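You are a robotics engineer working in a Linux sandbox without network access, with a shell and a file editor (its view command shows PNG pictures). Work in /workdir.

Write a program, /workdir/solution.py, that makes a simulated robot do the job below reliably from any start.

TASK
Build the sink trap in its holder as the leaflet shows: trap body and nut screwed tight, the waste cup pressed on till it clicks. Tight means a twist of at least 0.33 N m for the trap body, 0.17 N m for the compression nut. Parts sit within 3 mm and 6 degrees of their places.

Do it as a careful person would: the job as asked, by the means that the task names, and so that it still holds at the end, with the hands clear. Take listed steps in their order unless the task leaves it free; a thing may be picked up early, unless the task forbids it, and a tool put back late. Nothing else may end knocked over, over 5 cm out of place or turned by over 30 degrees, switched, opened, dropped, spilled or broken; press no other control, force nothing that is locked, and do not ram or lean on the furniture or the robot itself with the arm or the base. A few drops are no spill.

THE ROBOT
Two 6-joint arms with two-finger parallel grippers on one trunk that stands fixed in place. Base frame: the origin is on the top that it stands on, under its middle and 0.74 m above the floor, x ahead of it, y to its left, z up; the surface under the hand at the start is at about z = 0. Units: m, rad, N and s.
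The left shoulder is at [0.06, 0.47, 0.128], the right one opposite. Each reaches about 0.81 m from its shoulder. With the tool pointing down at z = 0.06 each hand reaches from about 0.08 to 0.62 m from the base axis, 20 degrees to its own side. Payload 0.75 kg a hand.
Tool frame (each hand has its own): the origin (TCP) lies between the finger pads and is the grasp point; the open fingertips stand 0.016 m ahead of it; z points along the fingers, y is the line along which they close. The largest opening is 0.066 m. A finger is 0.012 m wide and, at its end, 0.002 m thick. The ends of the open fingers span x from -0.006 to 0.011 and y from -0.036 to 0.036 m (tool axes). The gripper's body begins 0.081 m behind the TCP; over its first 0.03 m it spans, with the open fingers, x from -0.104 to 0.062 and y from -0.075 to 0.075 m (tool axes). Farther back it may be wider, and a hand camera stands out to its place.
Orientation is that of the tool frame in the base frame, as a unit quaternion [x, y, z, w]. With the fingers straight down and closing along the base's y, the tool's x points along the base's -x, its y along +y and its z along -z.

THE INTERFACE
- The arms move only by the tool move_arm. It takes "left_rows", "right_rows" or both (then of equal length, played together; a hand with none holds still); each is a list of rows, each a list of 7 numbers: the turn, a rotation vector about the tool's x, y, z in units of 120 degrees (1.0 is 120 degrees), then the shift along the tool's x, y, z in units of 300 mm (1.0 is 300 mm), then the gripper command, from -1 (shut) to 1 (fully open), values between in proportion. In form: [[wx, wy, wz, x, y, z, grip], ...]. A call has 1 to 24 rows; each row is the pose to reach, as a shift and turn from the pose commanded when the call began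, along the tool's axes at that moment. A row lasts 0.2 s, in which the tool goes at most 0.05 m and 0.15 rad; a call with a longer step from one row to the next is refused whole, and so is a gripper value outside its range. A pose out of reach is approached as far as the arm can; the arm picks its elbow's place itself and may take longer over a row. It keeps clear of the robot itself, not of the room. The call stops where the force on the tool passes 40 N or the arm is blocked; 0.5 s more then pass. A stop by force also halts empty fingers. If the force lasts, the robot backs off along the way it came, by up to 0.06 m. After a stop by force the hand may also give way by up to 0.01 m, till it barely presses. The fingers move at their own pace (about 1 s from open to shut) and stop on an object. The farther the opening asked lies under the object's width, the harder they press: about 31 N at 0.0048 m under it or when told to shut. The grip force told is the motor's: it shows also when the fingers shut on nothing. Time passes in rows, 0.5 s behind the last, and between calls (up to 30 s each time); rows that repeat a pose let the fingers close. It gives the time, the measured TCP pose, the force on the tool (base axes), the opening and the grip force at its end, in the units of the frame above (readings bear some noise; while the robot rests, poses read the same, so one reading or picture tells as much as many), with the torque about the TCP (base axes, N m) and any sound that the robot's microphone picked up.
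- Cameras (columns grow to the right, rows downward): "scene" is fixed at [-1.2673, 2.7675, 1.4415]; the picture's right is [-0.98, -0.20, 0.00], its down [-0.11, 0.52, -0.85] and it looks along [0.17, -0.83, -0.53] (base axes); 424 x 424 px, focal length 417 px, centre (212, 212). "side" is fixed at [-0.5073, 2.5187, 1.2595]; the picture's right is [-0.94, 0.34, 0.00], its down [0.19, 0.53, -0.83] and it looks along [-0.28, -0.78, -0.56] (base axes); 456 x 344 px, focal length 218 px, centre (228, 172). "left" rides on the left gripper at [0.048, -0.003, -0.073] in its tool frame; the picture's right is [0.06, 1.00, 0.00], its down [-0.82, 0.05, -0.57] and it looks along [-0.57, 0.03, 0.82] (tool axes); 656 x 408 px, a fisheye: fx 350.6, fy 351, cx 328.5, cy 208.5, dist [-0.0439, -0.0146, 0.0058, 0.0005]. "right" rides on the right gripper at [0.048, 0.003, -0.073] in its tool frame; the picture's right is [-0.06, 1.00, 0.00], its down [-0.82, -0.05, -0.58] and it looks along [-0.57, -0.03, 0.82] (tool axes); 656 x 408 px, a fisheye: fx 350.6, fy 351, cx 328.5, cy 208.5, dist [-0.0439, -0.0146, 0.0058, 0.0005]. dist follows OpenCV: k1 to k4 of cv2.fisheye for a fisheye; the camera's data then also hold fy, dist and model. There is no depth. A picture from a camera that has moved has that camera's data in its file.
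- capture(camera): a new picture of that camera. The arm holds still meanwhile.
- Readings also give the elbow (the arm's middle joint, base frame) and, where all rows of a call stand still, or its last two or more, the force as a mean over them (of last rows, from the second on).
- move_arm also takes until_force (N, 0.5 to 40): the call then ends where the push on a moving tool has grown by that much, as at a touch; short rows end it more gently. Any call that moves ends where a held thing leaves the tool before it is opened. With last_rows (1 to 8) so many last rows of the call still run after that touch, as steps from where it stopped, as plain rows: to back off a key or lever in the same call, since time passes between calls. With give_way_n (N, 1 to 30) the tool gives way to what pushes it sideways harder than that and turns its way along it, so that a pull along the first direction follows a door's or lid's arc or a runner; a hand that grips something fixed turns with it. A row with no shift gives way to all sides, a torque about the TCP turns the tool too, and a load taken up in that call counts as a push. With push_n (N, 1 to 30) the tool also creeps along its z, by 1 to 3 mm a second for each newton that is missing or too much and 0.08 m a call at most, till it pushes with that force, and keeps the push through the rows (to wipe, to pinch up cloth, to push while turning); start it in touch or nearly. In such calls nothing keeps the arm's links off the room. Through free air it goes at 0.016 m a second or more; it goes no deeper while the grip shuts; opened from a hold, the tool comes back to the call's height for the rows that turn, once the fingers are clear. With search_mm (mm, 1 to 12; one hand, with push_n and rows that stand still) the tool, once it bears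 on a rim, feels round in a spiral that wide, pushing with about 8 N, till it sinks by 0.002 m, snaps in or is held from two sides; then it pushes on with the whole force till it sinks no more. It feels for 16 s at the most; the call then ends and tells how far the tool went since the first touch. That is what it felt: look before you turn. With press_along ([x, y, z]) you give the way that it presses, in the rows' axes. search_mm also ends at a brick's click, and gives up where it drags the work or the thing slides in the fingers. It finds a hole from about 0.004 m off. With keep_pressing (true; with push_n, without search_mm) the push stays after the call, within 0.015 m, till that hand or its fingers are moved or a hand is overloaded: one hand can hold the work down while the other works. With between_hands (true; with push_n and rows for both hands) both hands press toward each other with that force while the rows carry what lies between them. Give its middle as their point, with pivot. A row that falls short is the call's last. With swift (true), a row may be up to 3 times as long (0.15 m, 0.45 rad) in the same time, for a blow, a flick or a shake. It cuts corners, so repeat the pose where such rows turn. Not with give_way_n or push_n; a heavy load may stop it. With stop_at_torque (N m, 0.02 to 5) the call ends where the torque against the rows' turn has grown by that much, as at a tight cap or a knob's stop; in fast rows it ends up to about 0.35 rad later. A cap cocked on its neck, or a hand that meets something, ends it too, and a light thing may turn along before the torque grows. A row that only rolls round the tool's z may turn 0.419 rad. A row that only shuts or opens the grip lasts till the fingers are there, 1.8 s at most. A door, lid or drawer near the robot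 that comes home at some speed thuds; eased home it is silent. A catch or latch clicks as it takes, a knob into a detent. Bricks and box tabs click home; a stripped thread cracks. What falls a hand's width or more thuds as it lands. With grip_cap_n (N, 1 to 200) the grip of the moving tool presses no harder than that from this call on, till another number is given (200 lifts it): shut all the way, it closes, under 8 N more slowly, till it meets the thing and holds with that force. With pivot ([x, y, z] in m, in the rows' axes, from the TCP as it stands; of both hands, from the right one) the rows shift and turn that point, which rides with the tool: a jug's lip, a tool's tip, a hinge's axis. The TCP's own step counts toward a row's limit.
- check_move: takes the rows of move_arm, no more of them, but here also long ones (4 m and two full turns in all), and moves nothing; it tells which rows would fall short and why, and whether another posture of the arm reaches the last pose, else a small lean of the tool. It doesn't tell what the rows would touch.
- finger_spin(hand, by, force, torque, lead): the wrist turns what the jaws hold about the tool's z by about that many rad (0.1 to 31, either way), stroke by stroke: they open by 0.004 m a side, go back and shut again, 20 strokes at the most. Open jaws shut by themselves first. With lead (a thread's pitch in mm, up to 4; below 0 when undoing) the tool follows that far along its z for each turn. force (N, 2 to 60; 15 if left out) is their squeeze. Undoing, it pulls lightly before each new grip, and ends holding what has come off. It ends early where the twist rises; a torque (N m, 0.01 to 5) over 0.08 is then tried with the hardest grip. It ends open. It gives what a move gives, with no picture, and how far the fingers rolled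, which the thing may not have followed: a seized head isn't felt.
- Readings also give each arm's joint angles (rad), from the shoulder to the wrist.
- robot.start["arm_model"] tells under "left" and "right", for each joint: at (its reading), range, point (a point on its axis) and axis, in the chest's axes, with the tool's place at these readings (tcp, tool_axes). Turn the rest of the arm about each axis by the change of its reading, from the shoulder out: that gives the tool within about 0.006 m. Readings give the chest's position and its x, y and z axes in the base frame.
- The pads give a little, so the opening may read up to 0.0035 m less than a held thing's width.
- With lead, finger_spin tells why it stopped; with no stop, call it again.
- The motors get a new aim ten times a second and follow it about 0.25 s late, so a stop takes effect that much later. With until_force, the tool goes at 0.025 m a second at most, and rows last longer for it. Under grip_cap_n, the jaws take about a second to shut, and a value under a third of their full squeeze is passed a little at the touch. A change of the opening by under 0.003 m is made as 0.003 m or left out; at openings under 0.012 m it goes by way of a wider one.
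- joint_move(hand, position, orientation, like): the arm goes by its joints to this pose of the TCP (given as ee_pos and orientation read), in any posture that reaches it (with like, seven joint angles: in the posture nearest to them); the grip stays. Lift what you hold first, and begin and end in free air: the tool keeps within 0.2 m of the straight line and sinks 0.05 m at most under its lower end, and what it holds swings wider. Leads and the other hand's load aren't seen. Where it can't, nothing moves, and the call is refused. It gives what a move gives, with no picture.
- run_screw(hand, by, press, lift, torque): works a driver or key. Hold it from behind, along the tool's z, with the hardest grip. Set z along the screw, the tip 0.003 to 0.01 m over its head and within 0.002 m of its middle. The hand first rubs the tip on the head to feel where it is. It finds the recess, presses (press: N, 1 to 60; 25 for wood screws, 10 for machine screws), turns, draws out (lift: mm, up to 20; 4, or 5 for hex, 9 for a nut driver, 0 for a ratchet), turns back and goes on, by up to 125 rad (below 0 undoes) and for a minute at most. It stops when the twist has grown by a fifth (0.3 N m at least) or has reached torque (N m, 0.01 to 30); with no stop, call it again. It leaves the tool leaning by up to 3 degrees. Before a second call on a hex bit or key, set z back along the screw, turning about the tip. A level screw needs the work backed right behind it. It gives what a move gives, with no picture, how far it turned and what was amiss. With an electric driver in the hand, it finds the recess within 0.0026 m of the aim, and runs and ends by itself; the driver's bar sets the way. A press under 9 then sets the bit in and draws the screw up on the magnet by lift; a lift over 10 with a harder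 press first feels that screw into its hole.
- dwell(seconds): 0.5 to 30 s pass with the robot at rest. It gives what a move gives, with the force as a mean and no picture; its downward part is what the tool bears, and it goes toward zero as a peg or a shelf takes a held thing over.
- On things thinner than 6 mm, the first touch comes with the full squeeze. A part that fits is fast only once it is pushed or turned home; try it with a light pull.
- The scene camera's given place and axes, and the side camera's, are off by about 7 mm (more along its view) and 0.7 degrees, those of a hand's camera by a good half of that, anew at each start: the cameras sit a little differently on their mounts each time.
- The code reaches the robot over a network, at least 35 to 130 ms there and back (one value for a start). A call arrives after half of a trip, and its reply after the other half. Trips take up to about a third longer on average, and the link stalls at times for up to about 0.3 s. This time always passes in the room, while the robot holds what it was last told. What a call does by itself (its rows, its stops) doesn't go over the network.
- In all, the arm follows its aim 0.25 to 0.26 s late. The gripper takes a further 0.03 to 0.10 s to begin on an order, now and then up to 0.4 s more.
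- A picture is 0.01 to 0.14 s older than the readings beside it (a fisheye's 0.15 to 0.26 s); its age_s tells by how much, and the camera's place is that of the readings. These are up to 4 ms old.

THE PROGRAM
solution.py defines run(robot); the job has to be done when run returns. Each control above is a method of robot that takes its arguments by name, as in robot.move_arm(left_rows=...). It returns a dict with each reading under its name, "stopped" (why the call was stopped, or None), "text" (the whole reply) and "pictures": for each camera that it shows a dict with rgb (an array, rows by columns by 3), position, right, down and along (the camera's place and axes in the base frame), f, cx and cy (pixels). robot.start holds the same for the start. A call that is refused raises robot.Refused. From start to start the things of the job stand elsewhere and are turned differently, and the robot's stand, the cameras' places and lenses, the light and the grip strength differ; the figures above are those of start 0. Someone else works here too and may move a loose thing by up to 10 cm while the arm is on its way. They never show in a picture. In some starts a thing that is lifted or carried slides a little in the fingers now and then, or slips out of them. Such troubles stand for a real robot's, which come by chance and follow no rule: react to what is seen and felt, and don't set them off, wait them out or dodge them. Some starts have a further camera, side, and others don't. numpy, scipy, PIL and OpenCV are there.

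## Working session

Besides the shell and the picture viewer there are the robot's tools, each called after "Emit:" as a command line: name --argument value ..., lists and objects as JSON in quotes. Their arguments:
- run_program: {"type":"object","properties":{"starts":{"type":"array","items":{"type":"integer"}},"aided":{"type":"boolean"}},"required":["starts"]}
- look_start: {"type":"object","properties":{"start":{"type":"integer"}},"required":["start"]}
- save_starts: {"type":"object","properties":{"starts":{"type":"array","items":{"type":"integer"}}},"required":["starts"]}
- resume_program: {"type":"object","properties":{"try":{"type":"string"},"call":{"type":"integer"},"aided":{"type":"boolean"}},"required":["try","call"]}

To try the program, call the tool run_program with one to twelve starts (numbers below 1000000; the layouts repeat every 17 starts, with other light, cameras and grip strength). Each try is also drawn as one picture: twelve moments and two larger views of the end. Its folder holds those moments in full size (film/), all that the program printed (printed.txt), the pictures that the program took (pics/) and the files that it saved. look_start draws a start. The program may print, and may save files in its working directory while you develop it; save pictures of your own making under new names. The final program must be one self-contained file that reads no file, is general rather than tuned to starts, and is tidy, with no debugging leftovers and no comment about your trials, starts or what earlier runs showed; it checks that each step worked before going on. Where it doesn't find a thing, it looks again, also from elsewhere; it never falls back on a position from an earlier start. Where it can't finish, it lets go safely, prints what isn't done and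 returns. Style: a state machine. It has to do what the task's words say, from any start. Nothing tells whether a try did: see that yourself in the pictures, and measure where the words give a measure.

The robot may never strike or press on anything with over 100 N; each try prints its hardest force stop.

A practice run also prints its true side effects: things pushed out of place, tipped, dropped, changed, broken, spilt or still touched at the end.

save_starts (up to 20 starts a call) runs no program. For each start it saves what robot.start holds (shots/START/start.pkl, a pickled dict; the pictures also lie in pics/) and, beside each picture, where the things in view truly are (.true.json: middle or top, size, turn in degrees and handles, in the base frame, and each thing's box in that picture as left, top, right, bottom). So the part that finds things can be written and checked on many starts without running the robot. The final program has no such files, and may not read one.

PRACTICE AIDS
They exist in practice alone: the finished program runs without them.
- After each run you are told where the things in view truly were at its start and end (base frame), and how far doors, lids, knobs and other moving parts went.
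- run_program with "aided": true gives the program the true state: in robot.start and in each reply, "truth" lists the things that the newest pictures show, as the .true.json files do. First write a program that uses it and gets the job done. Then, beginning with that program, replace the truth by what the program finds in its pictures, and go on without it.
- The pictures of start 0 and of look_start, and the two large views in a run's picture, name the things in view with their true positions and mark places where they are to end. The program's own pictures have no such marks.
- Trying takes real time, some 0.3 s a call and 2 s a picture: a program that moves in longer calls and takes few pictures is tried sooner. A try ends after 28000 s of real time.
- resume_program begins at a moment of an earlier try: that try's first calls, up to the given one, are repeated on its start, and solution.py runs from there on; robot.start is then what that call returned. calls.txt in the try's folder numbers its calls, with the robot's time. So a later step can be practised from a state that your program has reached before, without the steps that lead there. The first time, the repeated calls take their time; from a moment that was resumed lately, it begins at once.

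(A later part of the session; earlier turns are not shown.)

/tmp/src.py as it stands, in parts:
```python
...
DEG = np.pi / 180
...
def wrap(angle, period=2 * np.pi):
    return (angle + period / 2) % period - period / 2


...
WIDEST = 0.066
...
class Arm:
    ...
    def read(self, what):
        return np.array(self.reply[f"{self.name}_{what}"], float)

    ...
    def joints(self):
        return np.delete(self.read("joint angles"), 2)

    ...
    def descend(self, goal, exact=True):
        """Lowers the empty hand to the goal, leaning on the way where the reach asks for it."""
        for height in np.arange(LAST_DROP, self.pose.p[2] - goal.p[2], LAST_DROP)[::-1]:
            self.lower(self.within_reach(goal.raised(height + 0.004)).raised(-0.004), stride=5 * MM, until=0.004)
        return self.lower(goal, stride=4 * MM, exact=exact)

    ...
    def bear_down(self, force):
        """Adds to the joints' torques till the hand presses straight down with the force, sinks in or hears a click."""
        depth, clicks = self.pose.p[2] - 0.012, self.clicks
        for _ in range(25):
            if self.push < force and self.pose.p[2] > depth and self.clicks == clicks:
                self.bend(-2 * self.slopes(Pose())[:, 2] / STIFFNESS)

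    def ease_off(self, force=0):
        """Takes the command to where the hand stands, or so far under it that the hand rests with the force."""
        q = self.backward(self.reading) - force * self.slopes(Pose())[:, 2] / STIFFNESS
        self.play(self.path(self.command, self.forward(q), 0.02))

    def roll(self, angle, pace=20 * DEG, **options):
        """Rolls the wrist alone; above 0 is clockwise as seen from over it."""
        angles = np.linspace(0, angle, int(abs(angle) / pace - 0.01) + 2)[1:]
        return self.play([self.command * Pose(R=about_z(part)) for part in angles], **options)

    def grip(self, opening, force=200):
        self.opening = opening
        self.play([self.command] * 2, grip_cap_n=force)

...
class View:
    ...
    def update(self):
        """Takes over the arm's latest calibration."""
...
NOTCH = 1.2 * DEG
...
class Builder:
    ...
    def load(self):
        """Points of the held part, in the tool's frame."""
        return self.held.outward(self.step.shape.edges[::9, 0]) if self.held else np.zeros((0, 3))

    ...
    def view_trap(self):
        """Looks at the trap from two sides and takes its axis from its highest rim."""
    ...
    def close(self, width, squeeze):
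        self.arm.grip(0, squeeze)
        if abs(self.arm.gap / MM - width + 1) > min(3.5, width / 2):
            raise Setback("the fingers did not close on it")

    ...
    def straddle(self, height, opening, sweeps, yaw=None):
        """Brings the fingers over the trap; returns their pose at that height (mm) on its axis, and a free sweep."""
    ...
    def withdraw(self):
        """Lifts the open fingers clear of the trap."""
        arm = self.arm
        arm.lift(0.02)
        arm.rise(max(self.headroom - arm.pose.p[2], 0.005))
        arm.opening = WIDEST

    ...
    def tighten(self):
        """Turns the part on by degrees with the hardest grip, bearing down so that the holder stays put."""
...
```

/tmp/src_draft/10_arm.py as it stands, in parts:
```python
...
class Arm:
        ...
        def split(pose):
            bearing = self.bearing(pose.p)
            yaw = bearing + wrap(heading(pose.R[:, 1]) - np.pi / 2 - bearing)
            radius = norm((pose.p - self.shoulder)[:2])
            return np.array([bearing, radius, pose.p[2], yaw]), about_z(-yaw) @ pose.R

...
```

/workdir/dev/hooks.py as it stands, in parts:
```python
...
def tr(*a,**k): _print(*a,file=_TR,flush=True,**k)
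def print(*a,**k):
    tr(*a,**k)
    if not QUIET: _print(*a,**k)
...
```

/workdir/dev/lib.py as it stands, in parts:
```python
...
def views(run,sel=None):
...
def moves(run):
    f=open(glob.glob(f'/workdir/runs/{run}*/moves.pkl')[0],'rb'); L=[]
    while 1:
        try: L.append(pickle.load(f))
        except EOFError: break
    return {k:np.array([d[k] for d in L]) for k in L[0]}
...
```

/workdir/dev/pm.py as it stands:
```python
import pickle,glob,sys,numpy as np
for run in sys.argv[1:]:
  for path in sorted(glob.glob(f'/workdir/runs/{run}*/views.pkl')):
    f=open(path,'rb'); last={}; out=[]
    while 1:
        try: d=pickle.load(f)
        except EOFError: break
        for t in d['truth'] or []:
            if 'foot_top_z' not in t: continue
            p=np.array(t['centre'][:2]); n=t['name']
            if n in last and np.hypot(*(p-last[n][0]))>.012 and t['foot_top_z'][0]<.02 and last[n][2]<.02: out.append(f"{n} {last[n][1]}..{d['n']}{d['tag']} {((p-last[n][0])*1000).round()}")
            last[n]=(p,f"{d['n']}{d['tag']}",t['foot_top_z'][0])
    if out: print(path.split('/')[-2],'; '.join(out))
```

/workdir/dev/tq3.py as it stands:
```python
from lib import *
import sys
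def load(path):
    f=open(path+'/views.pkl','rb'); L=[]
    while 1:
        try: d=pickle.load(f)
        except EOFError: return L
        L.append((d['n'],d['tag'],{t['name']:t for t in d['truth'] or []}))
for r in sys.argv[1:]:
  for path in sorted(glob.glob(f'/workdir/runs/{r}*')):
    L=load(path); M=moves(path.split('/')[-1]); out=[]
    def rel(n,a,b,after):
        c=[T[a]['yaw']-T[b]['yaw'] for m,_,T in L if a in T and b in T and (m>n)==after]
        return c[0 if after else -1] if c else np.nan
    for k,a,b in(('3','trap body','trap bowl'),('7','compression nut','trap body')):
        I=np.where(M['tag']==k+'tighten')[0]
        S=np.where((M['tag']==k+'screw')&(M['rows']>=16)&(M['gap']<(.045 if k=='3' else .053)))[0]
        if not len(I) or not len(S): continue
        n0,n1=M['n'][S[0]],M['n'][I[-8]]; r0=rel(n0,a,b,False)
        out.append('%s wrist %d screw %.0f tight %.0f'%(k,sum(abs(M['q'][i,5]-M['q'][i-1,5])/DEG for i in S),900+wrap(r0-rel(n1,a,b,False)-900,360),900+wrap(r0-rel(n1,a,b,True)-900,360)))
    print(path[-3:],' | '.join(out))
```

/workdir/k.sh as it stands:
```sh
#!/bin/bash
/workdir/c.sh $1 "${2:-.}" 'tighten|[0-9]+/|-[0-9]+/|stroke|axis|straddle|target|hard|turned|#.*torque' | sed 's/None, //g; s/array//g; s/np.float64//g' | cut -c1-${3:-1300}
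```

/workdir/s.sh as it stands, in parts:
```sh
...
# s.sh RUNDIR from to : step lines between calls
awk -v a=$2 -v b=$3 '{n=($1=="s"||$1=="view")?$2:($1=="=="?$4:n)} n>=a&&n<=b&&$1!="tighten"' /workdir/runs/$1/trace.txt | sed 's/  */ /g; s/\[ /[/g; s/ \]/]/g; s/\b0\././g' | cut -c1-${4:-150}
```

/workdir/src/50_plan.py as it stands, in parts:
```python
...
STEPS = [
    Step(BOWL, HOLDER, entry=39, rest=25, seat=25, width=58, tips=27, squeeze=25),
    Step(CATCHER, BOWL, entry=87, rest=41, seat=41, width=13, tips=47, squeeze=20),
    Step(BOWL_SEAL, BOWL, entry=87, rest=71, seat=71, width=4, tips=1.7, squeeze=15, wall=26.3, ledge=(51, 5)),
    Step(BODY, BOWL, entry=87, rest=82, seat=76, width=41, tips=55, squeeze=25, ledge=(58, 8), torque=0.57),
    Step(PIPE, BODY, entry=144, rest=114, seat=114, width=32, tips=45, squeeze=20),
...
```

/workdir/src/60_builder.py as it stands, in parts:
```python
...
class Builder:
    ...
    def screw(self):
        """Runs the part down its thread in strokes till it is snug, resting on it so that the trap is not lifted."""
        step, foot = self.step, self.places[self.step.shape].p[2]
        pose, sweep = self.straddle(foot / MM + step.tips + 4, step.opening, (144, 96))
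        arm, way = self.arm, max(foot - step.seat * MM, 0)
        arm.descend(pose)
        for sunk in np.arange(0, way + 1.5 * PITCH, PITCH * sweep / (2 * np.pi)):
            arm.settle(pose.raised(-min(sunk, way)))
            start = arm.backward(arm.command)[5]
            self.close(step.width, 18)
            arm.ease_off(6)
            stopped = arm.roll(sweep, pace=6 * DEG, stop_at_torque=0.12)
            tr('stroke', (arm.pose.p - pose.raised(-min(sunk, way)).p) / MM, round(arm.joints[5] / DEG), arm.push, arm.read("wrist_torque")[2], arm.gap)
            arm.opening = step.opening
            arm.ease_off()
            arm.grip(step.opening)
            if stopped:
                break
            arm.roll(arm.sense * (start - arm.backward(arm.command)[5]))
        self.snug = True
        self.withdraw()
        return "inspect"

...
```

```bash
cd /workdir && ./e.sh 066 1500; cd dev && python3 tq3.py 066; python3 pm.py 066
```

```text
##### 066_start212 10fini1135 <0fetc122> fetched [-27.7 -16.9 .9] [13 12.7 2.5] <0insp166> axis .75 330 [1.2 3.2 .2] -21 <1insp237> inspect .4 78 [.3 -.7 .1] 23 <2insp293> hung .66 1 <3loca297> locate .42 642 [-0 .2 -.1 0 0 .6] 172 <3pick303> pick left lean 5 .43 257 [0 -.2 .4] <3scre358> stroke [-1.3 5.2 -2.4] 70 7.5 .08 .0394 stroke [1.1 4.2 -4.6] 69 5.8 .11 .0405 <5insp620> hung .79 16
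##### 066_start213 10fini1046 <0pick55> pick left lean 0 .13 157 [-4.1 -7.5 -.3] trap bowl, pick: it is no longer there <0loca60> locate .09 377 [1.1 2.1 -3 0 0 29.7] 52 <0sear64> search [.59, None, None, None, None, .63, None, None, None, None] (array([370.8 , 329.17,   3.78]), 1) <1inse174> miss [.6 -.9 2.9] 0 <2insp269> hung .82 1 <3scre331> stroke [4.4 -.4 -2.8] -68 2.6 .11 .0392 stroke [4.2 .7 -3.5] -68 1.7 .05 .0392 <8insp940> inspect .48 393 [0 -.1 .5] 45 <9insp1042> inspect .36 257 [-.1 -3.2 2] 55
##### 066_start214 10fini1184 <0loca46> axis .36 244 [-8.1 -4.8 -1] 0 <0alig81> putdown [340.3 336.8 3] <0find99> trap trap holder (np.float64(.71), array([-45.55, -20.4 ,   .91])) <0pick111> held .0564 .56 [-1.8 .6 10 .1 .2 1.7] <1inse205> miss [.6 -.7 2.8] 1 <2insp304> hung .71 1 <5insp624> hung .79 16 <9insp1173> inspect .44 292 [-.3 -3.1 3.4] 91 strainer basket, inspect: it is not home <9insp1180> axis .45 320 [.1 -.6 .3] 0
##### 066_start215 10fini1038 <2insp256> hung .76 2 <8insp980> inspect .46 393 [-0 0 .3] -11 <9insp1034> axis .45 320 [-.1 -.1 .1] 0
##### 066_start216 10fini1084 <0inse84> twist 5 .2 <1insp189> inspect .4 80 [.3 -.6 -.1] -24 <2insp244> hung .66 1 <7regr674> putdown [405.8 -231.6 3.9]
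##### 066_start217 10fini1069 <2insp257> hung .65 17 <2insp316> hung .41 17 <4inse560> miss [-.4 -2 -1.4] 1 <9insp1065> axis .45 320 [-.3 -0 -.1] 0
##### 066_start218 10fini1118 <2insp258> hung .78 1 <4inse504> miss [-.5 -2.2 .2] 1 <5insp614> hung .79 12 <9insp1114> inspect .43 258 [.3 -2.8 .4] 67
##### 066_start219 10fini1127 <0fetc108> fetched [-28.4 15.7 .9] [9.8 -7.8 -2.2] <2insp279> hung .78 1 <3scre338> stroke [4.5 .4 -3.1] -70 .1 .11 .0391 stroke [4.4 0 -1.6] -70 12.2 .05 .0394 <7regr698> putdown [441.6 -196 4.1] <9insp1123> axis .44 323 [0 .1 -.1] 0
212 3 wrist 949 screw 900 tight 908 | 7 wrist 886 screw 885 tight 900
213 3 wrist 904 screw 905 tight 908 | 7 wrist 887 screw 884 tight 900
214 3 wrist 902 screw 902 tight 909 | 7 wrist 883 screw 887 tight 901
215 3 wrist 898 screw 893 tight 895 | 7 wrist 880 screw 881 tight 900
216 3 wrist 912 screw 906 tight 909 | 7 wrist 885 screw 884 tight 900
217 3 wrist 908 screw 903 tight 907 | 7 wrist 883 screw 881 tight 900
218 3 wrist 897 screw 889 tight 909 | 7 wrist 884 screw 881 tight 900
219 3 wrist 911 screw 901 tight 908 | 7 wrist 890 screw 885 tight 900
066_start212 trap holder 1270fetch..1680inspect [-26. -14.]
066_start213 trap bowl 550locate..570pick [-28. -49.]
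066_start214 trap holder 450survey..490locate [-29. -13.]; trap holder 490locate..510locate [-25. -11.]
066_start219 trap holder 1080inspect..1470inspect [-27.  16.]
```

```bash
cd /workdir && ./k.sh 066_start215 '^3|3tigh' 3000; cat dev/tq3.py; grep -n "tighten\|turned\|hard " runs/066_start215/trace.txt | tr '\n' ';' | cut -c1-2500
```

```text
##### 066_start215
[3] LOC260 locate .53 575 [-0 .1 -.1 0 0 1.1] 24 PIC266 pick left lean 0 .53 305 [-0 -.2 -0] h.46 CAR292 ALI294 h.47 INS295 h.45 miss [-.2 -.5 -.1] 0 REL304 INS313 inspect .55 486 [-0 0 5.8] 10 SCR317 INS404 inspect .57 521 [-0 -0 -.3] -164 TIG408 INS462 inspect .55 517 [-0 0 -.3] -169
from lib import *
import sys
def load(path):
    f=open(path+'/views.pkl','rb'); L=[]
    while 1:
        try: d=pickle.load(f)
        except EOFError: return L
        L.append((d['n'],d['tag'],{t['name']:t for t in d['truth'] or []}))
for r in sys.argv[1:]:
  for path in sorted(glob.glob(f'/workdir/runs/{r}*')):
    L=load(path); M=moves(path.split('/')[-1]); out=[]
    def rel(n,a,b,after):
        c=[T[a]['yaw']-T[b]['yaw'] for m,_,T in L if a in T and b in T and (m>n)==after]
        return c[0 if after else -1] if c else np.nan
    for k,a,b in(('3','trap body','trap bowl'),('7','compression nut','trap body')):
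        I=np.where(M['tag']==k+'tighten')[0]
        S=np.where((M['tag']==k+'screw')&(M['rows']>=16)&(M['gap']<(.045 if k=='3' else .053)))[0]
        if not len(I) or not len(S): continue
        n0,n1=M['n'][S[0]],M['n'][I[-8]]; r0=rel(n0,a,b,False)
        out.append('%s wrist %d screw %.0f tight %.0f'%(k,sum(abs(M['q'][i,5]-M['q'][i-1,5])/DEG for i in S),900+wrap(r0-rel(n1,a,b,False)-900,360),900+wrap(r0-rel(n1,a,b,True)-900,360)))
    print(path[-3:],' | '.join(out))
362:== 3tighten call 408 t 516.7;386:hard 32.9 0.057 [-0.58 -0.59  0.28];387:tighten 0 0 12/12;388:tighten 0 0 16/12;389:tighten 0 0 24/12;390:tighten 0 0 23/12;391:tighten 0 0 40/11;392:tighten 0 0 53/11;393:tighten 0 0 56/11;394:tighten 0 0 52/11;395:tighten 0 0 60/11;396:tighten 0 0 57/11;397:turned [ 0.23 -0.98  0.36 -5.05] 0.057 [ 2.1  2.1 11.9];738:== 7tighten call 816 t 962.5;758:hard 33.0 0.051 [ 0.04 -0.44 -1.7 ];759:tighten 0 0 12/12;760:tighten 0 0 17/6;761:tighten 0 0 20/6;762:tighten 0 0 20/5;763:tighten 0 0 21/6;764:tighten 0 0 22/6;765:tighten 0 0 25/6;766:tighten 0 0 26/6;767:tighten 0 0 28/6;768:tighten 0 0 30/6;769:tighten 0 0 28/6;770:tighten 0 0 30/6;771:tighten 0 0 35/6;772:tighten 0 0 34/5;773:tighten 0 0 35/6;774:tighten 0 0 38/6;775:tighten 0 0 36/7;776:tighten 0 0 35/6;777:tighten 0 0 38/6;778:tighten 0 0 35/4;779:tighten 0 0 56/6;780:tighten 0 0 52/7;781:turned [  0.24  -0.73  -1.58 -21.53] 0.051 [2.  2.3 7.5];
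```

```bash
cd /workdir && for s in 212 213 214 215 216 217 218 219; do echo -n "$s: "; awk '/== 3tighten/{f=1} /== 4locate/{f=0} f&&/^(tighten|turned|hard)/' runs/066_start$s/trace.txt | sed 's/tighten 0 0 //' | tr '\n' ' '; echo; awk '/== 3tighten/{f=1} /== 4locate/{f=0} f&&/view/' runs/066_start$s/trace.txt | tail -1; done; cat dev/tq2.py; cd dev; python3 - <<'EOF'
import pickle,glob
for s in range(212,220):
    f=open(f'/workdir/runs/066_start{s}/views.pkl','rb'); last={}
    out=[]
    while 1:
        try: d=pickle.load(f)
        except EOFError: break
        for t in d['truth'] or []:
            if t['name']=='bowl seal' and d['tag'] in('2inspect','3inspect'): out.append((d['tag'],t['centre'],t['foot_top_z'],t['tilt']))
    print(s,out[0],out[-1])
EOF
```

```text
212: hard 33.2 0.057 [ 0.32  0.31 -0.11] 11/5 12/4 22/9 23/4 26/11 32/4 37/12 43/6 47/6 55/7 56/5 68/10 59/10 turned [  0.54   0.43  -0.2  -10.56] 0.057 [ 6.2  9.6 10.1] 
   view 506 [('p bowl', [0.328, -0.017], [0.025, 0.087], 0, -54.0), ('p body', [0.33, -0.027], [0.076, 0.144], 0, -74.0)]
213: hard 31.5 0.057 [-1.23 -0.23 -1.44] 2/11 17/10 17/13 25/10 21/9 38/13 41/11 51/11 51/12 60/14 61/14 turned [-0.71  0.29 -1.35 -8.09] 0.057 [ 1.1 -3.6 14.2] 
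   view 473 [('p bowl', [0.32, 0.064], [0.025, 0.087], 0, 134.0), ('p body', [0.33, 0.063], [0.076, 0.144], 0, -11.0)]
214: hard 32.7 0.057 [-0.12 -0.2  -0.61] 10/14 12/14 12/15 15/16 21/16 32/15 36/15 40/15 51/16 53/15 62/12 54/12 67/14 65/14 turned [ -0.31  -0.72  -0.63 -10.09] 0.057 [ 1.8  1.8 14.1] 
   view 513 [('p bowl', [0.213, 0.0], [0.025, 0.087], 0, 93.0), ('p body', [0.21, -0.01], [0.076, 0.144], 0, -107.0)]
215: hard 32.9 0.057 [-0.58 -0.59  0.28] 12/12 16/12 24/12 23/12 40/11 53/11 56/11 52/11 60/11 57/11 turned [ 0.23 -0.98  0.36 -5.05] 0.057 [ 2.1  2.1 11.9] 
   view 466 [('p bowl', [0.194, -0.049], [0.025, 0.087], 0, -83.0), ('p body', [0.185, -0.051], [0.076, 0.144], 0, -170.0)]
216: hard 33.3 0.0569 [-0.46  1.13 -3.22] 11/13 13/9 25/12 20/16 31/10 45/10 55/15 57/11 52/11 65/9 61/9 turned [-0.36  0.52 -4.39 -7.01] 0.0569 [-3.3  5.3  9.7] 
   view 464 [('p bowl', [0.279, -0.021], [0.025, 0.087], 0, -115.0), ('p body', [0.274, -0.013], [0.076, 0.144], 0, 125.0)]
217: hard 33.1 0.0571 [-0.38  0.01  0.19] 16/15 19/14 21/10 27/8 37/9 42/10 46/11 50/10 57/9 56/8 65/8 61/8 turned [-0.27 -0.28  0.23 -7.83] 0.0571 [-0.5 -2.2  8.6] 
   view 525 [('p bowl', [0.311, 0.077], [0.025, 0.087], 0, -51.0), ('p body', [0.301, 0.075], [0.076, 0.144], 0, -165.0)]
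218: hard 33.3 0.057 [-0.02  1.14 -3.62] 12/14 17/14 20/11 24/14 30/11 38/12 42/10 45/16 48/14 11/13 12/16 10/12 15/11 17/13 22/13 24/14 31/14 34/13 40/12 41/12 51/13 59/14 53/14 63/14 56/14 turned [  0.38   1.14  -3.84 -23.53] 0.057 [-0.2 -1.8 14.3] 
   view 468 [('p bowl', [0.339, 0.05], [0.025, 0.087], 0, -58.0), ('p body', [0.343, 0.059], [0.076, 0.144], 0, 65.0)]
219: hard 32.8 0.057 [-0.69  0.09 -0.98] 17/9 21/10 25/8 35/8 35/10 41/8 48/9 54/7 57/6 56/5 67/7 65/7 turned [-0.6   0.19 -1.2  -7.99] 0.057 [-2.5  0.4  7.6] 
   view 482 [('p bowl', [0.356, 0.034], [0.025, 0.087], 0, -165.0), ('p body', [0.366, 0.036], [0.076, 0.144], 0, 11.0)]
from lib import *
import sys
for r in sys.argv[2:]:
  for path in sorted(glob.glob(f'/workdir/runs/{r}*')):
    M=moves(path.split('/')[-1]); k=sys.argv[1]
    S=np.where((M['tag']==k+'screw')&(M['rows']>=16)&(M['gap']<(.045 if k=='3' else .053)))[0]
    I=np.where(M['tag']==k+'tighten')[0]
    if not len(I): continue
    J=[i for i in I if abs(abs(M['qc'][i,5]-M['qc'][i-1,5])-1.2*DEG)<1e-4]
    print(path[-3:],'screw',[round(abs(M['q'][i,5]-M['q'][i-1,5])/DEG) for i in S],' '.join('%.1f:%d'%(abs(M['q'][i,5]-M['q'][J[0]-1,5])/DEG,100*M['T'][i,2])+('(%.1f)'%(abs(M['qc'][i,5]-M['q'][i,5])/DEG)) for i in J))
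212 ('2inspect', [0.328, -0.016, 0.074], [0.071, 0.076], 0) ('3inspect', [0.327, -0.017, 0.073], [0.071, 0.076], 0)
213 ('2inspect', [0.319, 0.063, 0.074], [0.071, 0.076], 0) ('3inspect', [0.32, 0.064, 0.073], [0.071, 0.076], 0)
214 ('2inspect', [0.213, 0.0, 0.074], [0.071, 0.076], 0) ('3inspect', [0.213, 0.0, 0.073], [0.071, 0.076], 0)
215 ('2inspect', [0.194, -0.049, 0.074], [0.071, 0.076], 0) ('3inspect', [0.195, -0.049, 0.074], [0.071, 0.076], 0)
216 ('2inspect', [0.28, -0.023, 0.074], [0.071, 0.076], 0) ('3inspect', [0.28, -0.023, 0.073], [0.071, 0.076], 0)
217 ('2inspect', [0.31, 0.077, 0.082], [0.071, 0.093], 17) ('3inspect', [0.311, 0.077, 0.073], [0.071, 0.076], 0)
218 ('2inspect', [0.339, 0.05, 0.074], [0.071, 0.076], 0) ('3inspect', [0.339, 0.05, 0.073], [0.071, 0.076], 0)
219 ('2inspect', [0.357, 0.033, 0.074], [0.071, 0.076], 0) ('3inspect', [0.356, 0.035, 0.073], [0.071, 0.076], 0)
```

```bash
cd /workdir/dev && ls ../runs | sed 's/_start/:/' | tr '\n' ' ' | cut -c1-1500; echo; python3 tq2.py 3 066_start215 066_start218 066_start212 066_start219; python3 tq3.py 04 05 | cut -c1-70
```

```text
002:3 003:0 004:0 005:0 006:0 007:0 008:1 008:2 008:4 008:6 009:20 009:25 009:26 009:27 009:28 009:32 010:0 010:1 011:0 012:0 013:0 014:0 015:0 016:0 017:0 018:0 019:0 019:11 019:2 020:0 021:0 021:11 021:8 022:11 023:11 024:11 025:11 026:11 027:0 027:1 027:10 027:12 027:13 027:15 027:3 027:4 027:5 027:6 027:7 027:9 028:10 029:0 029:1 029:15 029:3 029:4 029:6 030:15 031:15 032:6 033:4 034:6 035:6 036:100 036:101 036:102 036:103 036:104 036:105 036:106 036:107 037:104 038:105 039:108 039:109 039:110 039:111 039:112 039:113 039:114 039:117 040:117 041:117 042:117 043:120 043:122 043:123 043:125 043:130 043:131 043:132 043:135 044:136 044:138 044:141 044:143 044:144 044:145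 044:146 044:149 045:138 046:138 046:150 046:151 046:152 046:153 046:154 046:155 046:156 047:151 048:151 049:151 050:151 051:152 052:152 053:152 054:151 054:153 054:157 054:158 054:159 054:160 054:161 054:168 055:204 055:205 055:206 055:207 055:208 055:209 055:210 055:211 056:168 057:168 058:168 059:153 060:158 061:144 062:153 063:153 064:144 065:153 066:212 066:213 066:214 066:215 066:216 066:217 066:218 066:219 

215 screw [144, 143, 143, 143, 144, 144, 37] 0.2:12(1.2) 1.0:16(1.7) 2.0:24(1.8) 3.1:23(1.9) 3.4:40(2.9) 3.7:53(3.8) 4.8:56(3.9) 5.6:60(4.2)
218 screw [144, 144, 144, 143, 143, 143, 37] 0.1:12(1.0) 1.3:17(1.0) 2.2:20(1.3) 2.7:24(1.9) 3.4:30(2.5) 4.5:38(2.6) 5.2:42(3.0) 6.3:45(3.2) 7.3:48(3.3) 11.1:11(0.8) 12.2:12(0.9) 13.0:10(1.2) 14.1:15(1.3) 15.1:17(1.6) 16.2:22(1.7) 17.2:24(1.8) 18.3:31(2.0) 19.2:34(2.3) 20.0:40(2.7) 20.7:41(3.2) 21.6:51(3.4) 22.5:59(3.8) 23.4:63(4.1)
212 screw [143, 143, 143, 143, 143, 143, 90] 0.3:11(1.0) 1.0:12(1.5) 2.1:22(1.5) 3.2:23(1.6) 4.1:26(1.9) 5.2:32(2.0) 5.8:37(2.6) 6.9:43(2.7) 7.7:47(3.1) 8.2:55(3.8) 9.4:56(3.8) 10.3:68(4.1)
219 screw [143, 143, 143, 143, 143, 143, 53] 0.2:17(1.9) 0.8:21(2.5) 1.9:25(2.7) 2.9:35(2.9) 3.7:35(3.3) 4.5:41(3.6) 5.4:48(3.9) 6.3:54(4.2) 7.0:57(4.7) 7.9:67(5.0)
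117 
117 
117 7 wrist 885 screw 883 tight 900
120 3 wrist 927 screw 902 tight 907 | 7 wrist 890 screw 887 tight 892
122 3 wrist 915 screw 902 tight 908 | 7 wrist 882 screw 882 tight 894
123 3 wrist 900 screw 886 tight 907 | 7 wrist 889 screw 883 tight 892
125 3 wrist 909 screw 903 tight 906 | 7 wrist 885 screw 884 tight 893
130 3 wrist 898 screw 893 tight 895 | 7 wrist 886 screw 886 tight 895
131 3 wrist 909 screw 903 tight 907 | 7 wrist 884 screw 882 tight 895
132 3 wrist 909 screw 903 tight 907 | 7 wrist 891 screw 885 tight 894
135 3 wrist 912 screw 903 tight 908 | 7 wrist 883 screw 882 tight 895
136 3 wrist 918 screw 901 tight 905 | 7 wrist 891 screw 887 tight 895
138 3 wrist 898 screw 882 tight 906
141 3 wrist 909 screw 901 tight 907 | 7 wrist 886 screw 883 tight 896
143 3 wrist 920 screw 902 tight 907 | 7 wrist 889 screw 881 tight 895
144 
145 3 wrist 909 screw 903 tight 907 | 7 wrist 886 screw 886 tight 895
146 3 wrist 916 screw 904 tight 907 | 7 wrist 886 screw 886 tight 893
149 3 wrist 910 screw 903 tight 907
138 
138 3 wrist 920 screw 902 tight 907 | 7 wrist 887 screw 884 tight 895
150 3 wrist 912 screw 904 tight 905 | 7 wrist 886 screw 885 tight 894
151 3 wrist 923 screw 901 tight 907
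152 3 wrist 911 screw 904 tight 907 | 7 wrist 883 screw 881 tight 893
153 3 wrist 891 screw 883 tight 907
154 3 wrist 910 screw 903 tight 907 | 7 wrist 884 screw 883 tight 892
155 3 wrist 916 screw 902 tight 907 | 7 wrist 886 screw 882 tight 892
156 3 wrist 910 screw 903 tight 908 | 7 wrist 886 screw 886 tight 900
151 
151 
151 
151 7 wrist 887 screw 887 tight 893
152 7 wrist 884 screw 888 tight 900
152 3 wrist 863 screw 901 tight 900 | 7 wrist 835 screw 886 tight 900
152 
151 3 wrist 912 screw 905 tight 908 | 7 wrist 890 screw 887 tight 900
153 3 wrist 895 screw 886 tight 908 | 7 wrist 885 screw 886 tight 901
157 3 wrist 908 screw 903 tight 907 | 7 wrist 886 screw 886 tight 900
158 3 wrist 906 screw 904 tight 908 | 7 wrist 886 screw 885 tight 899
159 3 wrist 909 screw 904 tight 907 | 7 wrist 886 screw 883 tight 900
160 3 wrist 900 screw 892 tight 908 | 7 wrist 886 screw 886 tight 900
161 3 wrist 1033 screw 901 tight 909 | 7 wrist 882 screw 883 tight 901
168 3 wrist 914 screw 905 tight 908 | 7 wrist 885 screw 882 tight 900Traceback (most recent call last):
  File "/workdir/dev/tq3.py", line 11, in <module>
    L=load(path); M=moves(path.split('/')[-1]); out=[]
  File "/workdir/dev/tq3.py", line 4, in load
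    f=open(path+'/views.pkl','rb'); L=[]
FileNotFoundError: [Errno 2] No such file or directory: '/workdir/runs/055_start204/views.pkl'
```

```bash
cd /workdir/dev && cat > j1.py <<'EOF'
from lib import *
import sys,os
def load(path):
    f=open(path+'/views.pkl','rb'); L=[]
    while 1:
        try: d=pickle.load(f)
        except EOFError: return L
        if d['tag'][0] in '234': L.append((d['n'],d['tag'],{t['name']:t for t in d['truth'] or []}))
rows=[]
for path in sorted(glob.glob('/workdir/runs/0[3-6]*')):
    if not os.path.exists(path+'/views.pkl') or not os.path.exists(path+'/moves.pkl'): continue
    try: M=moves(path.split('/')[-1])
    except Exception: continue
    I=np.where(M['tag']=='3tighten')[0]
    S=np.where((M['tag']=='3screw')&(M['rows']>=16)&(M['gap']<.045))[0]
    if not len(I) or not len(S): continue
    L=load(path)
    def g(n,a,after,k='yaw'):
        c=[T[a][k] for m,_,T in L if a in T and (m>n)==after]
        return c[0 if after else -1] if c else np.nan
    n0,n1=M['n'][S[0]],M['n'][I[0]+5]; n1=M['n'][I[-8]]
    N=['trap bowl','trap body','bowl seal','sediment catcher']
    a,b,c=[np.array([g(n,x,af) for x in N]) for n,af in((n0,False),(n1,False),(n1,True))]
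    th=lambda y:900+wrap((a[1]-a[0])-(y[1]-y[0])-900,360)
    rows.append((th(b),'%s th %.0f %.0f | body-bowl %.0f seal-bowl %.0f>%.0f>%.0f body-seal %.0f  cat-bowl %.0f sealoff %s z %s'%(path[14:17]+':'+path[23:],th(b),th(c),(b[1]-b[0])%360,(a[2]-a[0])%360,(b[2]-b[0])%360,(c[2]-c[0])%360,(b[1]-b[2])%360,(b[3]-b[0])%360,(np.array(g(n1,'bowl seal',False,'centre'))-g(n1,'trap bowl',False,'centre'))[:2]*1000,np.ravel(g(n1,'bowl seal',True,'centre'))[-1])))
for _,r in sorted(rows): print(r)
EOF
python3 j1.py
```

```text
039:112 th 880 906 | body-bowl 23 seal-bowl 308>308>307 body-seal 75  cat-bowl 19 sealoff [0. 0.] z 0.073
044:138 th 882 906 | body-bowl 191 seal-bowl 30>29>28 body-seal 162  cat-bowl 18 sealoff [-1.  1.] z 0.073
046:153 th 883 907 | body-bowl 116 seal-bowl 46>45>44 body-seal 71  cat-bowl 120 sealoff [0. 0.] z 0.073
036:102 th 884 907 | body-bowl 55 seal-bowl 341>340>339 body-seal 75  cat-bowl 62 sealoff [0. 0.] z 0.073
043:123 th 886 907 | body-bowl 200 seal-bowl 308>308>307 body-seal 252  cat-bowl 21 sealoff [-1.  0.] z 0.073
054:153 th 886 908 | body-bowl 112 seal-bowl 39>38>38 body-seal 74  cat-bowl 122 sealoff [0. 0.] z 0.073
066:218 th 889 909 | body-bowl 143 seal-bowl 283>282>281 body-seal 221  cat-bowl 342 sealoff [0. 0.] z 0.073
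054:160 th 892 908 | body-bowl 112 seal-bowl 159>159>158 body-seal 313  cat-bowl 239 sealoff [ 0. -1.] z 0.073
043:130 th 893 895 | body-bowl 276 seal-bowl 290>289>289 body-seal 347  cat-bowl 354 sealoff [0. 0.] z 0.074
066:215 th 893 895 | body-bowl 275 seal-bowl 288>288>288 body-seal 347  cat-bowl 350 sealoff [0. 0.] z 0.074
036:104 th 896 897 | body-bowl 177 seal-bowl 43>43>42 body-seal 134  cat-bowl 21 sealoff [0. 0.] z 0.074
066:212 th 900 908 | body-bowl 348 seal-bowl 273>273>272 body-seal 75  cat-bowl 341 sealoff [-1.  0.] z 0.073
039:113 th 901 906 | body-bowl 267 seal-bowl 291>291>291 body-seal 336  cat-bowl 328 sealoff [-1.  0.] z 0.073
044:136 th 901 905 | body-bowl 37 seal-bowl 340>339>339 body-seal 58  cat-bowl 62 sealoff [0. 0.] z 0.073
044:141 th 901 907 | body-bowl 164 seal-bowl 34>34>33 body-seal 130  cat-bowl 101 sealoff [0. 0.] z 0.073
046:151 th 901 907 | body-bowl 186 seal-bowl 34>34>33 body-seal 152  cat-bowl 44 sealoff [0. 0.] z 0.073
052:152 th 901 900 | body-bowl 141 seal-bowl 358>357>1 body-seal 144  cat-bowl 15 sealoff [ 58. 199.] z 0.015
054:161 th 901 909 | body-bowl 350 seal-bowl 276>277>275 body-seal 73  cat-bowl 272 sealoff [1. 0.] z 0.073
066:219 th 901 908 | body-bowl 183 seal-bowl 29>29>28 body-seal 154  cat-bowl 22 sealoff [0. 0.] z 0.073
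036:100 th 902 907 | body-bowl 185 seal-bowl 31>30>29 body-seal 155  cat-bowl 38 sealoff [1. 0.] z 0.073
036:101 th 902 906 | body-bowl 138 seal-bowl 301>301>300 body-seal 197  cat-bowl 18 sealoff [-1. -1.] z 0.073
036:106 th 902 907 | body-bowl 187 seal-bowl 325>324>323 body-seal 223  cat-bowl 26 sealoff [0. 0.] z 0.073
039:117 th 902 907 | body-bowl 186 seal-bowl 34>33>32 body-seal 153  cat-bowl 42 sealoff [0. 1.] z 0.073
043:120 th 902 907 | body-bowl 129 seal-bowl 267>267>266 body-seal 222  cat-bowl 329 sealoff [0. 0.] z 0.073
043:122 th 902 908 | body-bowl 272 seal-bowl 58>57>56 body-seal 215  cat-bowl 334 sealoff [1. 0.] z 0.073
044:143 th 902 907 | body-bowl 229 seal-bowl 288>288>287 body-seal 301  cat-bowl 4 sealoff [-1.  1.] z 0.073
046:138 th 902 907 | body-bowl 171 seal-bowl 29>28>27 body-seal 143  cat-bowl 19 sealoff [-1.  0.] z 0.073
046:155 th 902 907 | body-bowl 174 seal-bowl 31>30>29 body-seal 144  cat-bowl 73 sealoff [ 1. -1.] z 0.073
066:214 th 902 909 | body-bowl 167 seal-bowl 121>122>120 body-seal 45  cat-bowl 185 sealoff [1. 1.] z 0.073
036:107 th 903 907 | body-bowl 163 seal-bowl 35>35>34 body-seal 128  cat-bowl 100 sealoff [ 0. -1.] z 0.073
039:108 th 903 906 | body-bowl 300 seal-bowl 6>6>5 body-seal 294  cat-bowl 53 sealoff [ 0. -1.] z 0.073
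039:109 th 903 906 | body-bowl 229 seal-bowl 291>291>290 body-seal 298  cat-bowl 7 sealoff [0. 0.] z 0.073
039:111 th 903 906 | body-bowl 165 seal-bowl 26>26>26 body-seal 139  cat-bowl 30 sealoff [0. 0.] z 0.073
039:114 th 903 906 | body-bowl 245 seal-bowl 330>329>329 body-seal 276  cat-bowl 359 sealoff [-1.  0.] z 0.073
043:125 th 903 906 | body-bowl 301 seal-bowl 6>5>5 body-seal 296  cat-bowl 2 sealoff [1. 1.] z 0.073
043:131 th 903 907 | body-bowl 246 seal-bowl 331>331>330 body-seal 275  cat-bowl 0 sealoff [-1.  0.] z 0.073
043:132 th 903 907 | body-bowl 11 seal-bowl 37>36>36 body-seal 335  cat-bowl 106 sealoff [ 0. -1.] z 0.073
043:135 th 903 908 | body-bowl 139 seal-bowl 310>309>308 body-seal 190  cat-bowl 15 sealoff [ 0. -1.] z 0.073
044:145 th 903 907 | body-bowl 160 seal-bowl 30>29>28 body-seal 131  cat-bowl 31 sealoff [ 0. -1.] z 0.073
044:149 th 903 907 | body-bowl 250 seal-bowl 279>279>277 body-seal 331  cat-bowl 348 sealoff [ 0. -1.] z 0.073
046:154 th 903 907 | body-bowl 126 seal-bowl 266>266>264 body-seal 220  cat-bowl 327 sealoff [0. 0.] z 0.073
046:156 th 903 908 | body-bowl 271 seal-bowl 64>64>63 body-seal 207  cat-bowl 335 sealoff [-1.  0.] z 0.073
054:157 th 903 907 | body-bowl 183 seal-bowl 321>321>320 body-seal 222  cat-bowl 27 sealoff [ 0. -1.] z 0.073
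056:168 th 903 908 | body-bowl 183 seal-bowl 26>26>25 body-seal 157  cat-bowl 27 sealoff [ 0. -1.] z 0.073
062:153 th 903 908 | body-bowl 36 seal-bowl 336>336>335 body-seal 60  cat-bowl 64 sealoff [1. 0.] z 0.073
066:217 th 903 907 | body-bowl 250 seal-bowl 277>278>277 body-seal 332  cat-bowl 347 sealoff [0. 0.] z 0.073
044:146 th 904 907 | body-bowl 354 seal-bowl 302>301>301 body-seal 53  cat-bowl 19 sealoff [1. 0.] z 0.073
046:150 th 904 905 | body-bowl 128 seal-bowl 279>278>278 body-seal 210  cat-bowl 343 sealoff [ 0. -1.] z 0.073
046:152 th 904 907 | body-bowl 138 seal-bowl 305>305>304 body-seal 193  cat-bowl 15 sealoff [0. 0.] z 0.073
054:158 th 904 908 | body-bowl 161 seal-bowl 33>34>33 body-seal 127  cat-bowl 99 sealoff [1. 0.] z 0.073
054:159 th 904 907 | body-bowl 58 seal-bowl 125>126>125 body-seal 292  cat-bowl 127 sealoff [-1. -1.] z 0.073
054:151 th 905 908 | body-bowl 185 seal-bowl 28>27>27 body-seal 158  cat-bowl 32 sealoff [-1. -1.] z 0.073
054:168 th 905 908 | body-bowl 182 seal-bowl 34>34>34 body-seal 148  cat-bowl 40 sealoff [0. 0.] z 0.073
066:213 th 905 908 | body-bowl 218 seal-bowl 93>92>92 body-seal 126  cat-bowl 89 sealoff [-1. -1.] z 0.073
066:216 th 906 909 | body-bowl 243 seal-bowl 330>330>328 body-seal 273  cat-bowl 352 sealoff [ 1. -1.] z 0.073
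039:110 th 907 908 | body-bowl 344 seal-bowl 275>274>273 body-seal 70  cat-bowl 343 sealoff [-1.  0.] z 0.073
```

```bash
cd /workdir && cat > dev/x5.py <<'EOF'

def experiment(B,rb):
    STEPS[3].torque=1.3
    try: B.tighten()
    except Setback as e: tr('setback',e)
    B.view_trap()
EOF
./mk.py from=066_start215:408_3tighten exp=dev/x5.py
```

```text
resume /workdir/runs/066_start215/ck/408_3tighten.pkl
```

Emit:
resume_program --try "066_start215" --call 408 --aided true

```text
start 215: the program ran to its end; ended at 589 s after 82 calls; force stops 0; side effects: none; picture: runs/067_start215/film.png
truly, at the start (base frame, m): trap holder middle [0.194, -0.049, 0.02], turned -80.0 degrees; trap bowl middle [0.339, 0.263, 0.035], turned -92.0 degrees; sediment catcher middle [0.335, 0.143, 0.034], turned -92.0 degrees; bowl seal middle [0.25, 0.146, 0.015], turned -92.0 degrees; inlet pipe middle [0.334, -0.234, 0.041], turned -89.0 degrees; pipe seal middle [0.249, -0.235, 0.016], turned -89.0 degrees; thrust ring middle [0.169, -0.237, 0.015], turned -89.0 degrees; strainer basket middle [0.258, -0.345, 0.02], turned -89.0 degrees; trap body middle [0.184, 0.265, 0.038], turned 23.0 degrees; compression nut middle [0.173, -0.378, 0.018], turned -41.0 degrees; waste cup middle [0.336, -0.344, 0.024], turned -89.0 degrees; sink trap leaflet middle [0.55, -0.108, 0.133], turned -95.0 degrees; grey parts tray middle [0.262, 0.206, 0.008], turned -92.0 degrees; black parts tray middle [0.255, -0.3, 0.008], turned -89.0 degrees
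truly, at the end (base frame, m): trap holder middle [0.194, -0.049, 0.02], turned -80.0 degrees; trap bowl middle [0.194, -0.049, 0.056], turned -83.0 degrees; sediment catcher middle [0.195, -0.049, 0.071], turned -93.0 degrees; bowl seal middle [0.195, -0.049, 0.074], turned -156.0 degrees; inlet pipe middle [0.334, -0.234, 0.041], turned -89.0 degrees; pipe seal middle [0.249, -0.235, 0.016], turned -89.0 degrees; thrust ring middle [0.169, -0.237, 0.015], turned -89.0 degrees; strainer basket middle [0.258, -0.345, 0.02], turned -89.0 degrees; trap body middle [0.185, -0.05, 0.11], turned -175.0 degrees; waste cup middle [0.336, -0.344, 0.024], turned -89.0 degrees; grey parts tray middle [0.262, 0.206, 0.008], turned -92.0 degrees; black parts tray middle [0.255, -0.3, 0.008], turned -89.0 degrees; sink trap leaflet middle [0.55, -0.108, 0.133], turned -95.0 degrees
END 3tighten 490
```

```bash
cd /workdir && grep -v "^      s" runs/067_start215/trace.txt | sed 's/tighten 0 0 //' | tr '\n' ' ' | cut -c1-2000; echo; cd dev; python3 tq2.py 3 067 039_start112 044_start138 046_start153 036_start102 043_start123 054_start153 054_start160 043_start130 036_start104
```

```text
== 3tighten call 408 t 0 straddle right 0 45 61 hard 32.8 0.057 [ 1.2  -0.56 -1.79] 11/12 15/13 22/11 26/13 38/13 48/13 57/11 61/12 65/12 64/9 72/10 68/10 75/10 82/9 70/7 67/7 65/9 38/8 42/7 45/8 43/7 47/6 54/8 60/6 72/7 77/5 83/6 82/9 85/5 87/6 95/10 94/6 83/11 79/7 44/6 54/6 turned [ -6.17   1.88  -3.48 -39.96] 0.0543 [-0.5  4.1  6.5] setback it is not tight yet    view 488 [('p bowl', [0.194, -0.049], [0.025, 0.087], 0, -83.0), ('p body', [0.185, -0.05], [0.076, 0.144], 0, -175.0)]    view 490 [('p bowl', [0.194, -0.049], [0.025, 0.087], 0, -83.0), ('p body', [0.185, -0.05], [0.076, 0.144], 0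, -175.0)] axis 0.57 524 [0.39 0.1  0.05] -10 

215 screw [] 0.0:11(1.3) 1.0:15(1.5) 2.2:22(1.6) 3.1:26(1.9) 3.4:38(2.8) 3.7:48(3.6) 4.7:57(3.8) 5.6:61(4.1) 6.6:65(4.4) 7.6:64(4.6) 8.8:72(4.6) 9.8:68(4.8) 11.0:75(4.8) 11.5:82(5.5) 13.3:70(4.8) 15.2:67(4.2) 16.3:65(4.3) 19.2:38(2.5) 20.5:42(2.5) 21.5:45(2.6) 22.5:43(2.8) 23.3:47(3.2) 23.9:54(3.9) 24.5:60(4.4) 25.3:72(4.8) 26.3:77(5.1) 27.2:83(5.4) 28.1:82(5.6) 29.4:85(5.5) 30.6:87(5.6) 31.4:95(6.0) 32.7:94(5.9) 34.4:83(5.4) 35.8:79(5.2) 39.5:44(2.7) 40.7:54(2.6)
112 screw [143, 143, 143, 143, 144, 143, 34] 0.4:13(1.0) 1.4:9(1.2) 2.4:15(1.5) 3.5:19(1.6) 4.2:27(2.0) 5.2:31(2.3) 6.6:28(2.1) 7.3:31(2.6) 8.3:32(2.8) 9.8:34(2.4) 10.7:39(2.8) 11.7:41(3.0) 12.9:40(3.0) 16.0:11(1.1) 17.0:7(1.2) 18.7:6(0.8) 19.7:13(0.9) 20.7:11(1.1) 21.9:14(1.2) 22.7:17(1.6) 23.7:21(1.7) 24.8:20(1.9) 25.7:28(2.1) 26.6:30(2.5) 27.5:35(2.7) 28.5:43(3.0) 29.5:45(3.2) 30.1:47(3.7)
138 screw [143, 143, 143, 143, 143, 143, 40] 0.1:13(1.5) 1.0:18(1.8) 1.7:25(2.3) 2.5:27(2.7) 3.6:32(2.8) 4.8:33(2.8) 6.0:37(2.8) 7.1:38(2.9) 8.0:37(3.2) 11.3:9(1.1) 12.5:9(1.1) 13.5:5(1.3) 14.9:4(1.1) 15.8:8(1.3) 16.9:9(1.5) 18.1:13(1.5) 18.9:20(1.9) 20.0:18(2.0) 21.2:19(2.0) 21.9:28(2.5) 22.7:32(2.9) 23.8:36(3.0) 24.7:40(3.3) 25.7:50(3.4) 26.4:54(4.0)
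153 screw [143, 143, 143, 143, 143, 144, 32] 0.2:11(1.2) 0.7:23(1.9) 1.9:30(1.9) 2.9:28(2.1) 4.0:28(2.2) 5.3:33(2.1) 6.0:34(2.6) 7.2:39(2.7) 8.4:34(2.6) 9.3:42(2.9) 10.4:42(3.0) 11.7:45(2.9) 15.0:6(0.8) 16.2:3(0.8) 17.2:6(1.0) 18.4:12(1.0) 19.4:10(1.2) 20.5:20(1.3) 21.6:20(1.4) 22.4:24(1.9) 23.3:28(2.1) 24.6:36(2.0) 25.3:40(2.5) 26.0:42(3.0) 26.9:47(3.3) 28.0:55(3.5)
102 screw [143, 143, 143, 143, 144, 143, 38] 0.5:10(0.9) 1.6:10(1.0) 2.6:18(1.2) 3.4:18(1.6) 4.6:25(1.6) 6.7:1(0.8) 7.3:12(1.4) 7.4:30(2.4) 8.5:33(2.6) 9.9:39(2.3) 10.7:40(2.8) 11.8:44(2.8) 12.8:40(3.1) 16.3:7(0.7) 17.5:6(0.7) 18.7:7(0.8) 19.6:5(1.0) 21.0:13(0.8) 21.7:16(1.3) 22.9:18(1.4) 23.5:23(1.9) 24.6:26(2.1) 25.8:30(2.0) 26.6:35(2.5) 27.4:44(2.9) 28.3:48(3.2) 29.2:54(3.4)
123 screw [143, 143, 144, 144, 143, 144, 40] 0.1:14(0.6) 0.4:23(1.6) 1.4:25(1.7) 2.5:28(1.8) 3.4:34(2.1) 4.5:37(2.2) 5.5:39(2.5) 6.7:40(2.4) 7.7:42(2.6) 11.1:6(0.4) 12.3:7(0.4) 13.2:9(0.7) 14.7:12(0.4) 15.7:15(0.6) 16.5:16(1.0) 17.8:19(0.9) 18.7:21(1.2) 19.6:26(1.5) 20.5:32(1.8) 21.5:36(2.0) 22.3:42(2.4) 23.0:45(2.9) 23.9:55(3.2)
153 screw [144, 143, 143, 144, 143, 143, 35] 0.2:11(1.3) 1.4:13(1.3) 1.7:25(2.2) 2.3:35(2.7) 3.5:35(2.7) 4.8:41(2.7) 5.6:40(3.1) 6.8:41(3.1) 7.8:47(3.2) 9.1:42(3.2) 9.8:51(3.6) 13.7:11(1.0) 14.6:17(1.2) 15.9:20(1.2) 16.7:19(1.5) 17.6:23(1.8) 18.8:23(1.8) 19.6:32(2.2) 20.5:34(2.6) 21.3:39(2.9) 22.4:44(3.1) 23.0:48(3.7) 23.8:62(4.0) 24.6:67(4.4)
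160 screw [143, 143, 143, 143, 143, 143, 40] 0.3:12(1.0) 1.4:16(1.1) 2.4:15(1.3) 3.3:19(1.6) 3.5:36(2.6) 6.6:9(0.7) 7.9:7(0.6) 8.8:5(0.9) 9.8:11(1.1) 10.8:13(1.3) 11.9:23(1.4) 12.8:18(1.7) 13.7:24(2.0) 14.8:32(2.1) 15.3:37(2.8) 16.5:44(2.8) 17.3:46(3.2) 17.9:53(3.7) 19.1:61(3.8) 19.7:59(4.3)
130 screw [143, 144, 143, 143, 143, 143, 38] 0.4:11(1.3) 1.6:14(1.3) 2.6:16(1.5) 2.9:26(2.5) 3.3:44(3.2) 4.0:45(3.7) 5.4:54(3.5)
104 screw [143, 143, 143, 143, 144, 143, 57] 0.2:12(1.2) 0.8:19(1.8) 1.1:37(2.6) 1.3:52(3.7)
```

```bash
cd /workdir && cat > dev/x5.py <<'EOF'

def experiment(B,rb):
    step, place = B.step, B.places[B.step.shape]
    other=[a for a in B.arms if a is not B.arm][0]
    pose, sweep = B.straddle(step.seat + 8, WIDEST, (45, 30), place.yaw)
    arm=B.arm
    arm.descend(pose); B.close(58,200); arm.bear_down(11)
    q0=arm.joints[5]
    def rep(t):
        T={}
        for cam in (arm.name,):
            rb.capture(camera=cam); T.update({x['name']:x for x in rb.truth})
        tr('R',t,'q %.1f T %d'%((arm.joints[5]-q0)/DEG*arm.sense,100*arm.read('wrist_torque')[2]),[T[n]['yaw'] if n in T else None for n in('trap bowl','trap body','bowl seal')],T.get('bowl seal',{}).get('centre'),arm.gap)
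    rep('start')
    def fwd(t,lim=.6):
        L=[]
        for i in range(45):
            arm.roll(NOTCH); L.append('%.1f:%d'%((arm.joints[5]-q0)/DEG*arm.sense,100*arm.read('wrist_torque')[2]))
            if arm.read('wrist_torque')[2]>lim: break
        tr(' '.join(L)); rep(t)
    fwd('f1')
    for k in range(3):
        L=[]
        for i in range(12):
            arm.roll(-2*NOTCH); L.append('%.1f:%d'%((arm.joints[5]-q0)/DEG*arm.sense,100*arm.read('wrist_torque')[2]))
        tr(' '.join(L)); rep('back')
        if k==1: arm.roll(24*DEG,pace=24*DEG); rep('fast')
        if k==2: arm.roll(36*DEG,pace=24*DEG); rep('fast')
        fwd('f2')
    arm.ease_off(); arm.grip(WIDEST); B.withdraw()
    B.view_trap()
EOF
./mk.py from=066_start215:408_3tighten exp=dev/x5.py
```

```text
resume /workdir/runs/066_start215/ck/408_3tighten.pkl
```

Emit:
resume_program --try "066_start215" --call 408 --aided true

```text
start 215: the program ran to its end; ended at 630 s after 143 calls; force stops 0; side effects: none; picture: runs/068_start215/film.png
truly, at the start (base frame, m): trap holder middle [0.194, -0.049, 0.02], turned -80.0 degrees; trap bowl middle [0.339, 0.263, 0.035], turned -92.0 degrees; sediment catcher middle [0.335, 0.143, 0.034], turned -92.0 degrees; bowl seal middle [0.25, 0.146, 0.015], turned -92.0 degrees; inlet pipe middle [0.334, -0.234, 0.041], turned -89.0 degrees; pipe seal middle [0.249, -0.235, 0.016], turned -89.0 degrees; thrust ring middle [0.169, -0.237, 0.015], turned -89.0 degrees; strainer basket middle [0.258, -0.345, 0.02], turned -89.0 degrees; trap body middle [0.184, 0.265, 0.038], turned 23.0 degrees; compression nut middle [0.173, -0.378, 0.018], turned -41.0 degrees; waste cup middle [0.336, -0.344, 0.024], turned -89.0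 degrees; sink trap leaflet middle [0.55, -0.108, 0.133], turned -95.0 degrees; grey parts tray middle [0.262, 0.206, 0.008], turned -92.0 degrees; black parts tray middle [0.255, -0.3, 0.008], turned -89.0 degrees
truly, at the end (base frame, m): trap holder middle [0.194, -0.049, 0.02], turned -80.0 degrees; trap bowl middle [0.194, -0.049, 0.056], turned -83.0 degrees; bowl seal middle [0.195, -0.049, 0.074], turned -155.0 degrees; inlet pipe middle [0.334, -0.234, 0.041], turned -89.0 degrees; pipe seal middle [0.249, -0.235, 0.016], turned -89.0 degrees; thrust ring middle [0.169, -0.237, 0.015], turned -89.0 degrees; trap body middle [0.185, -0.05, 0.11], turned -175.0 degrees; grey parts tray middle [0.262, 0.206, 0.008], turned -92.0 degrees; black parts tray middle [0.255, -0.3, 0.008], turned -89.0 degrees; sink trap leaflet middle [0.55, -0.108, 0.133], turned -95.0 degrees
END  551
```

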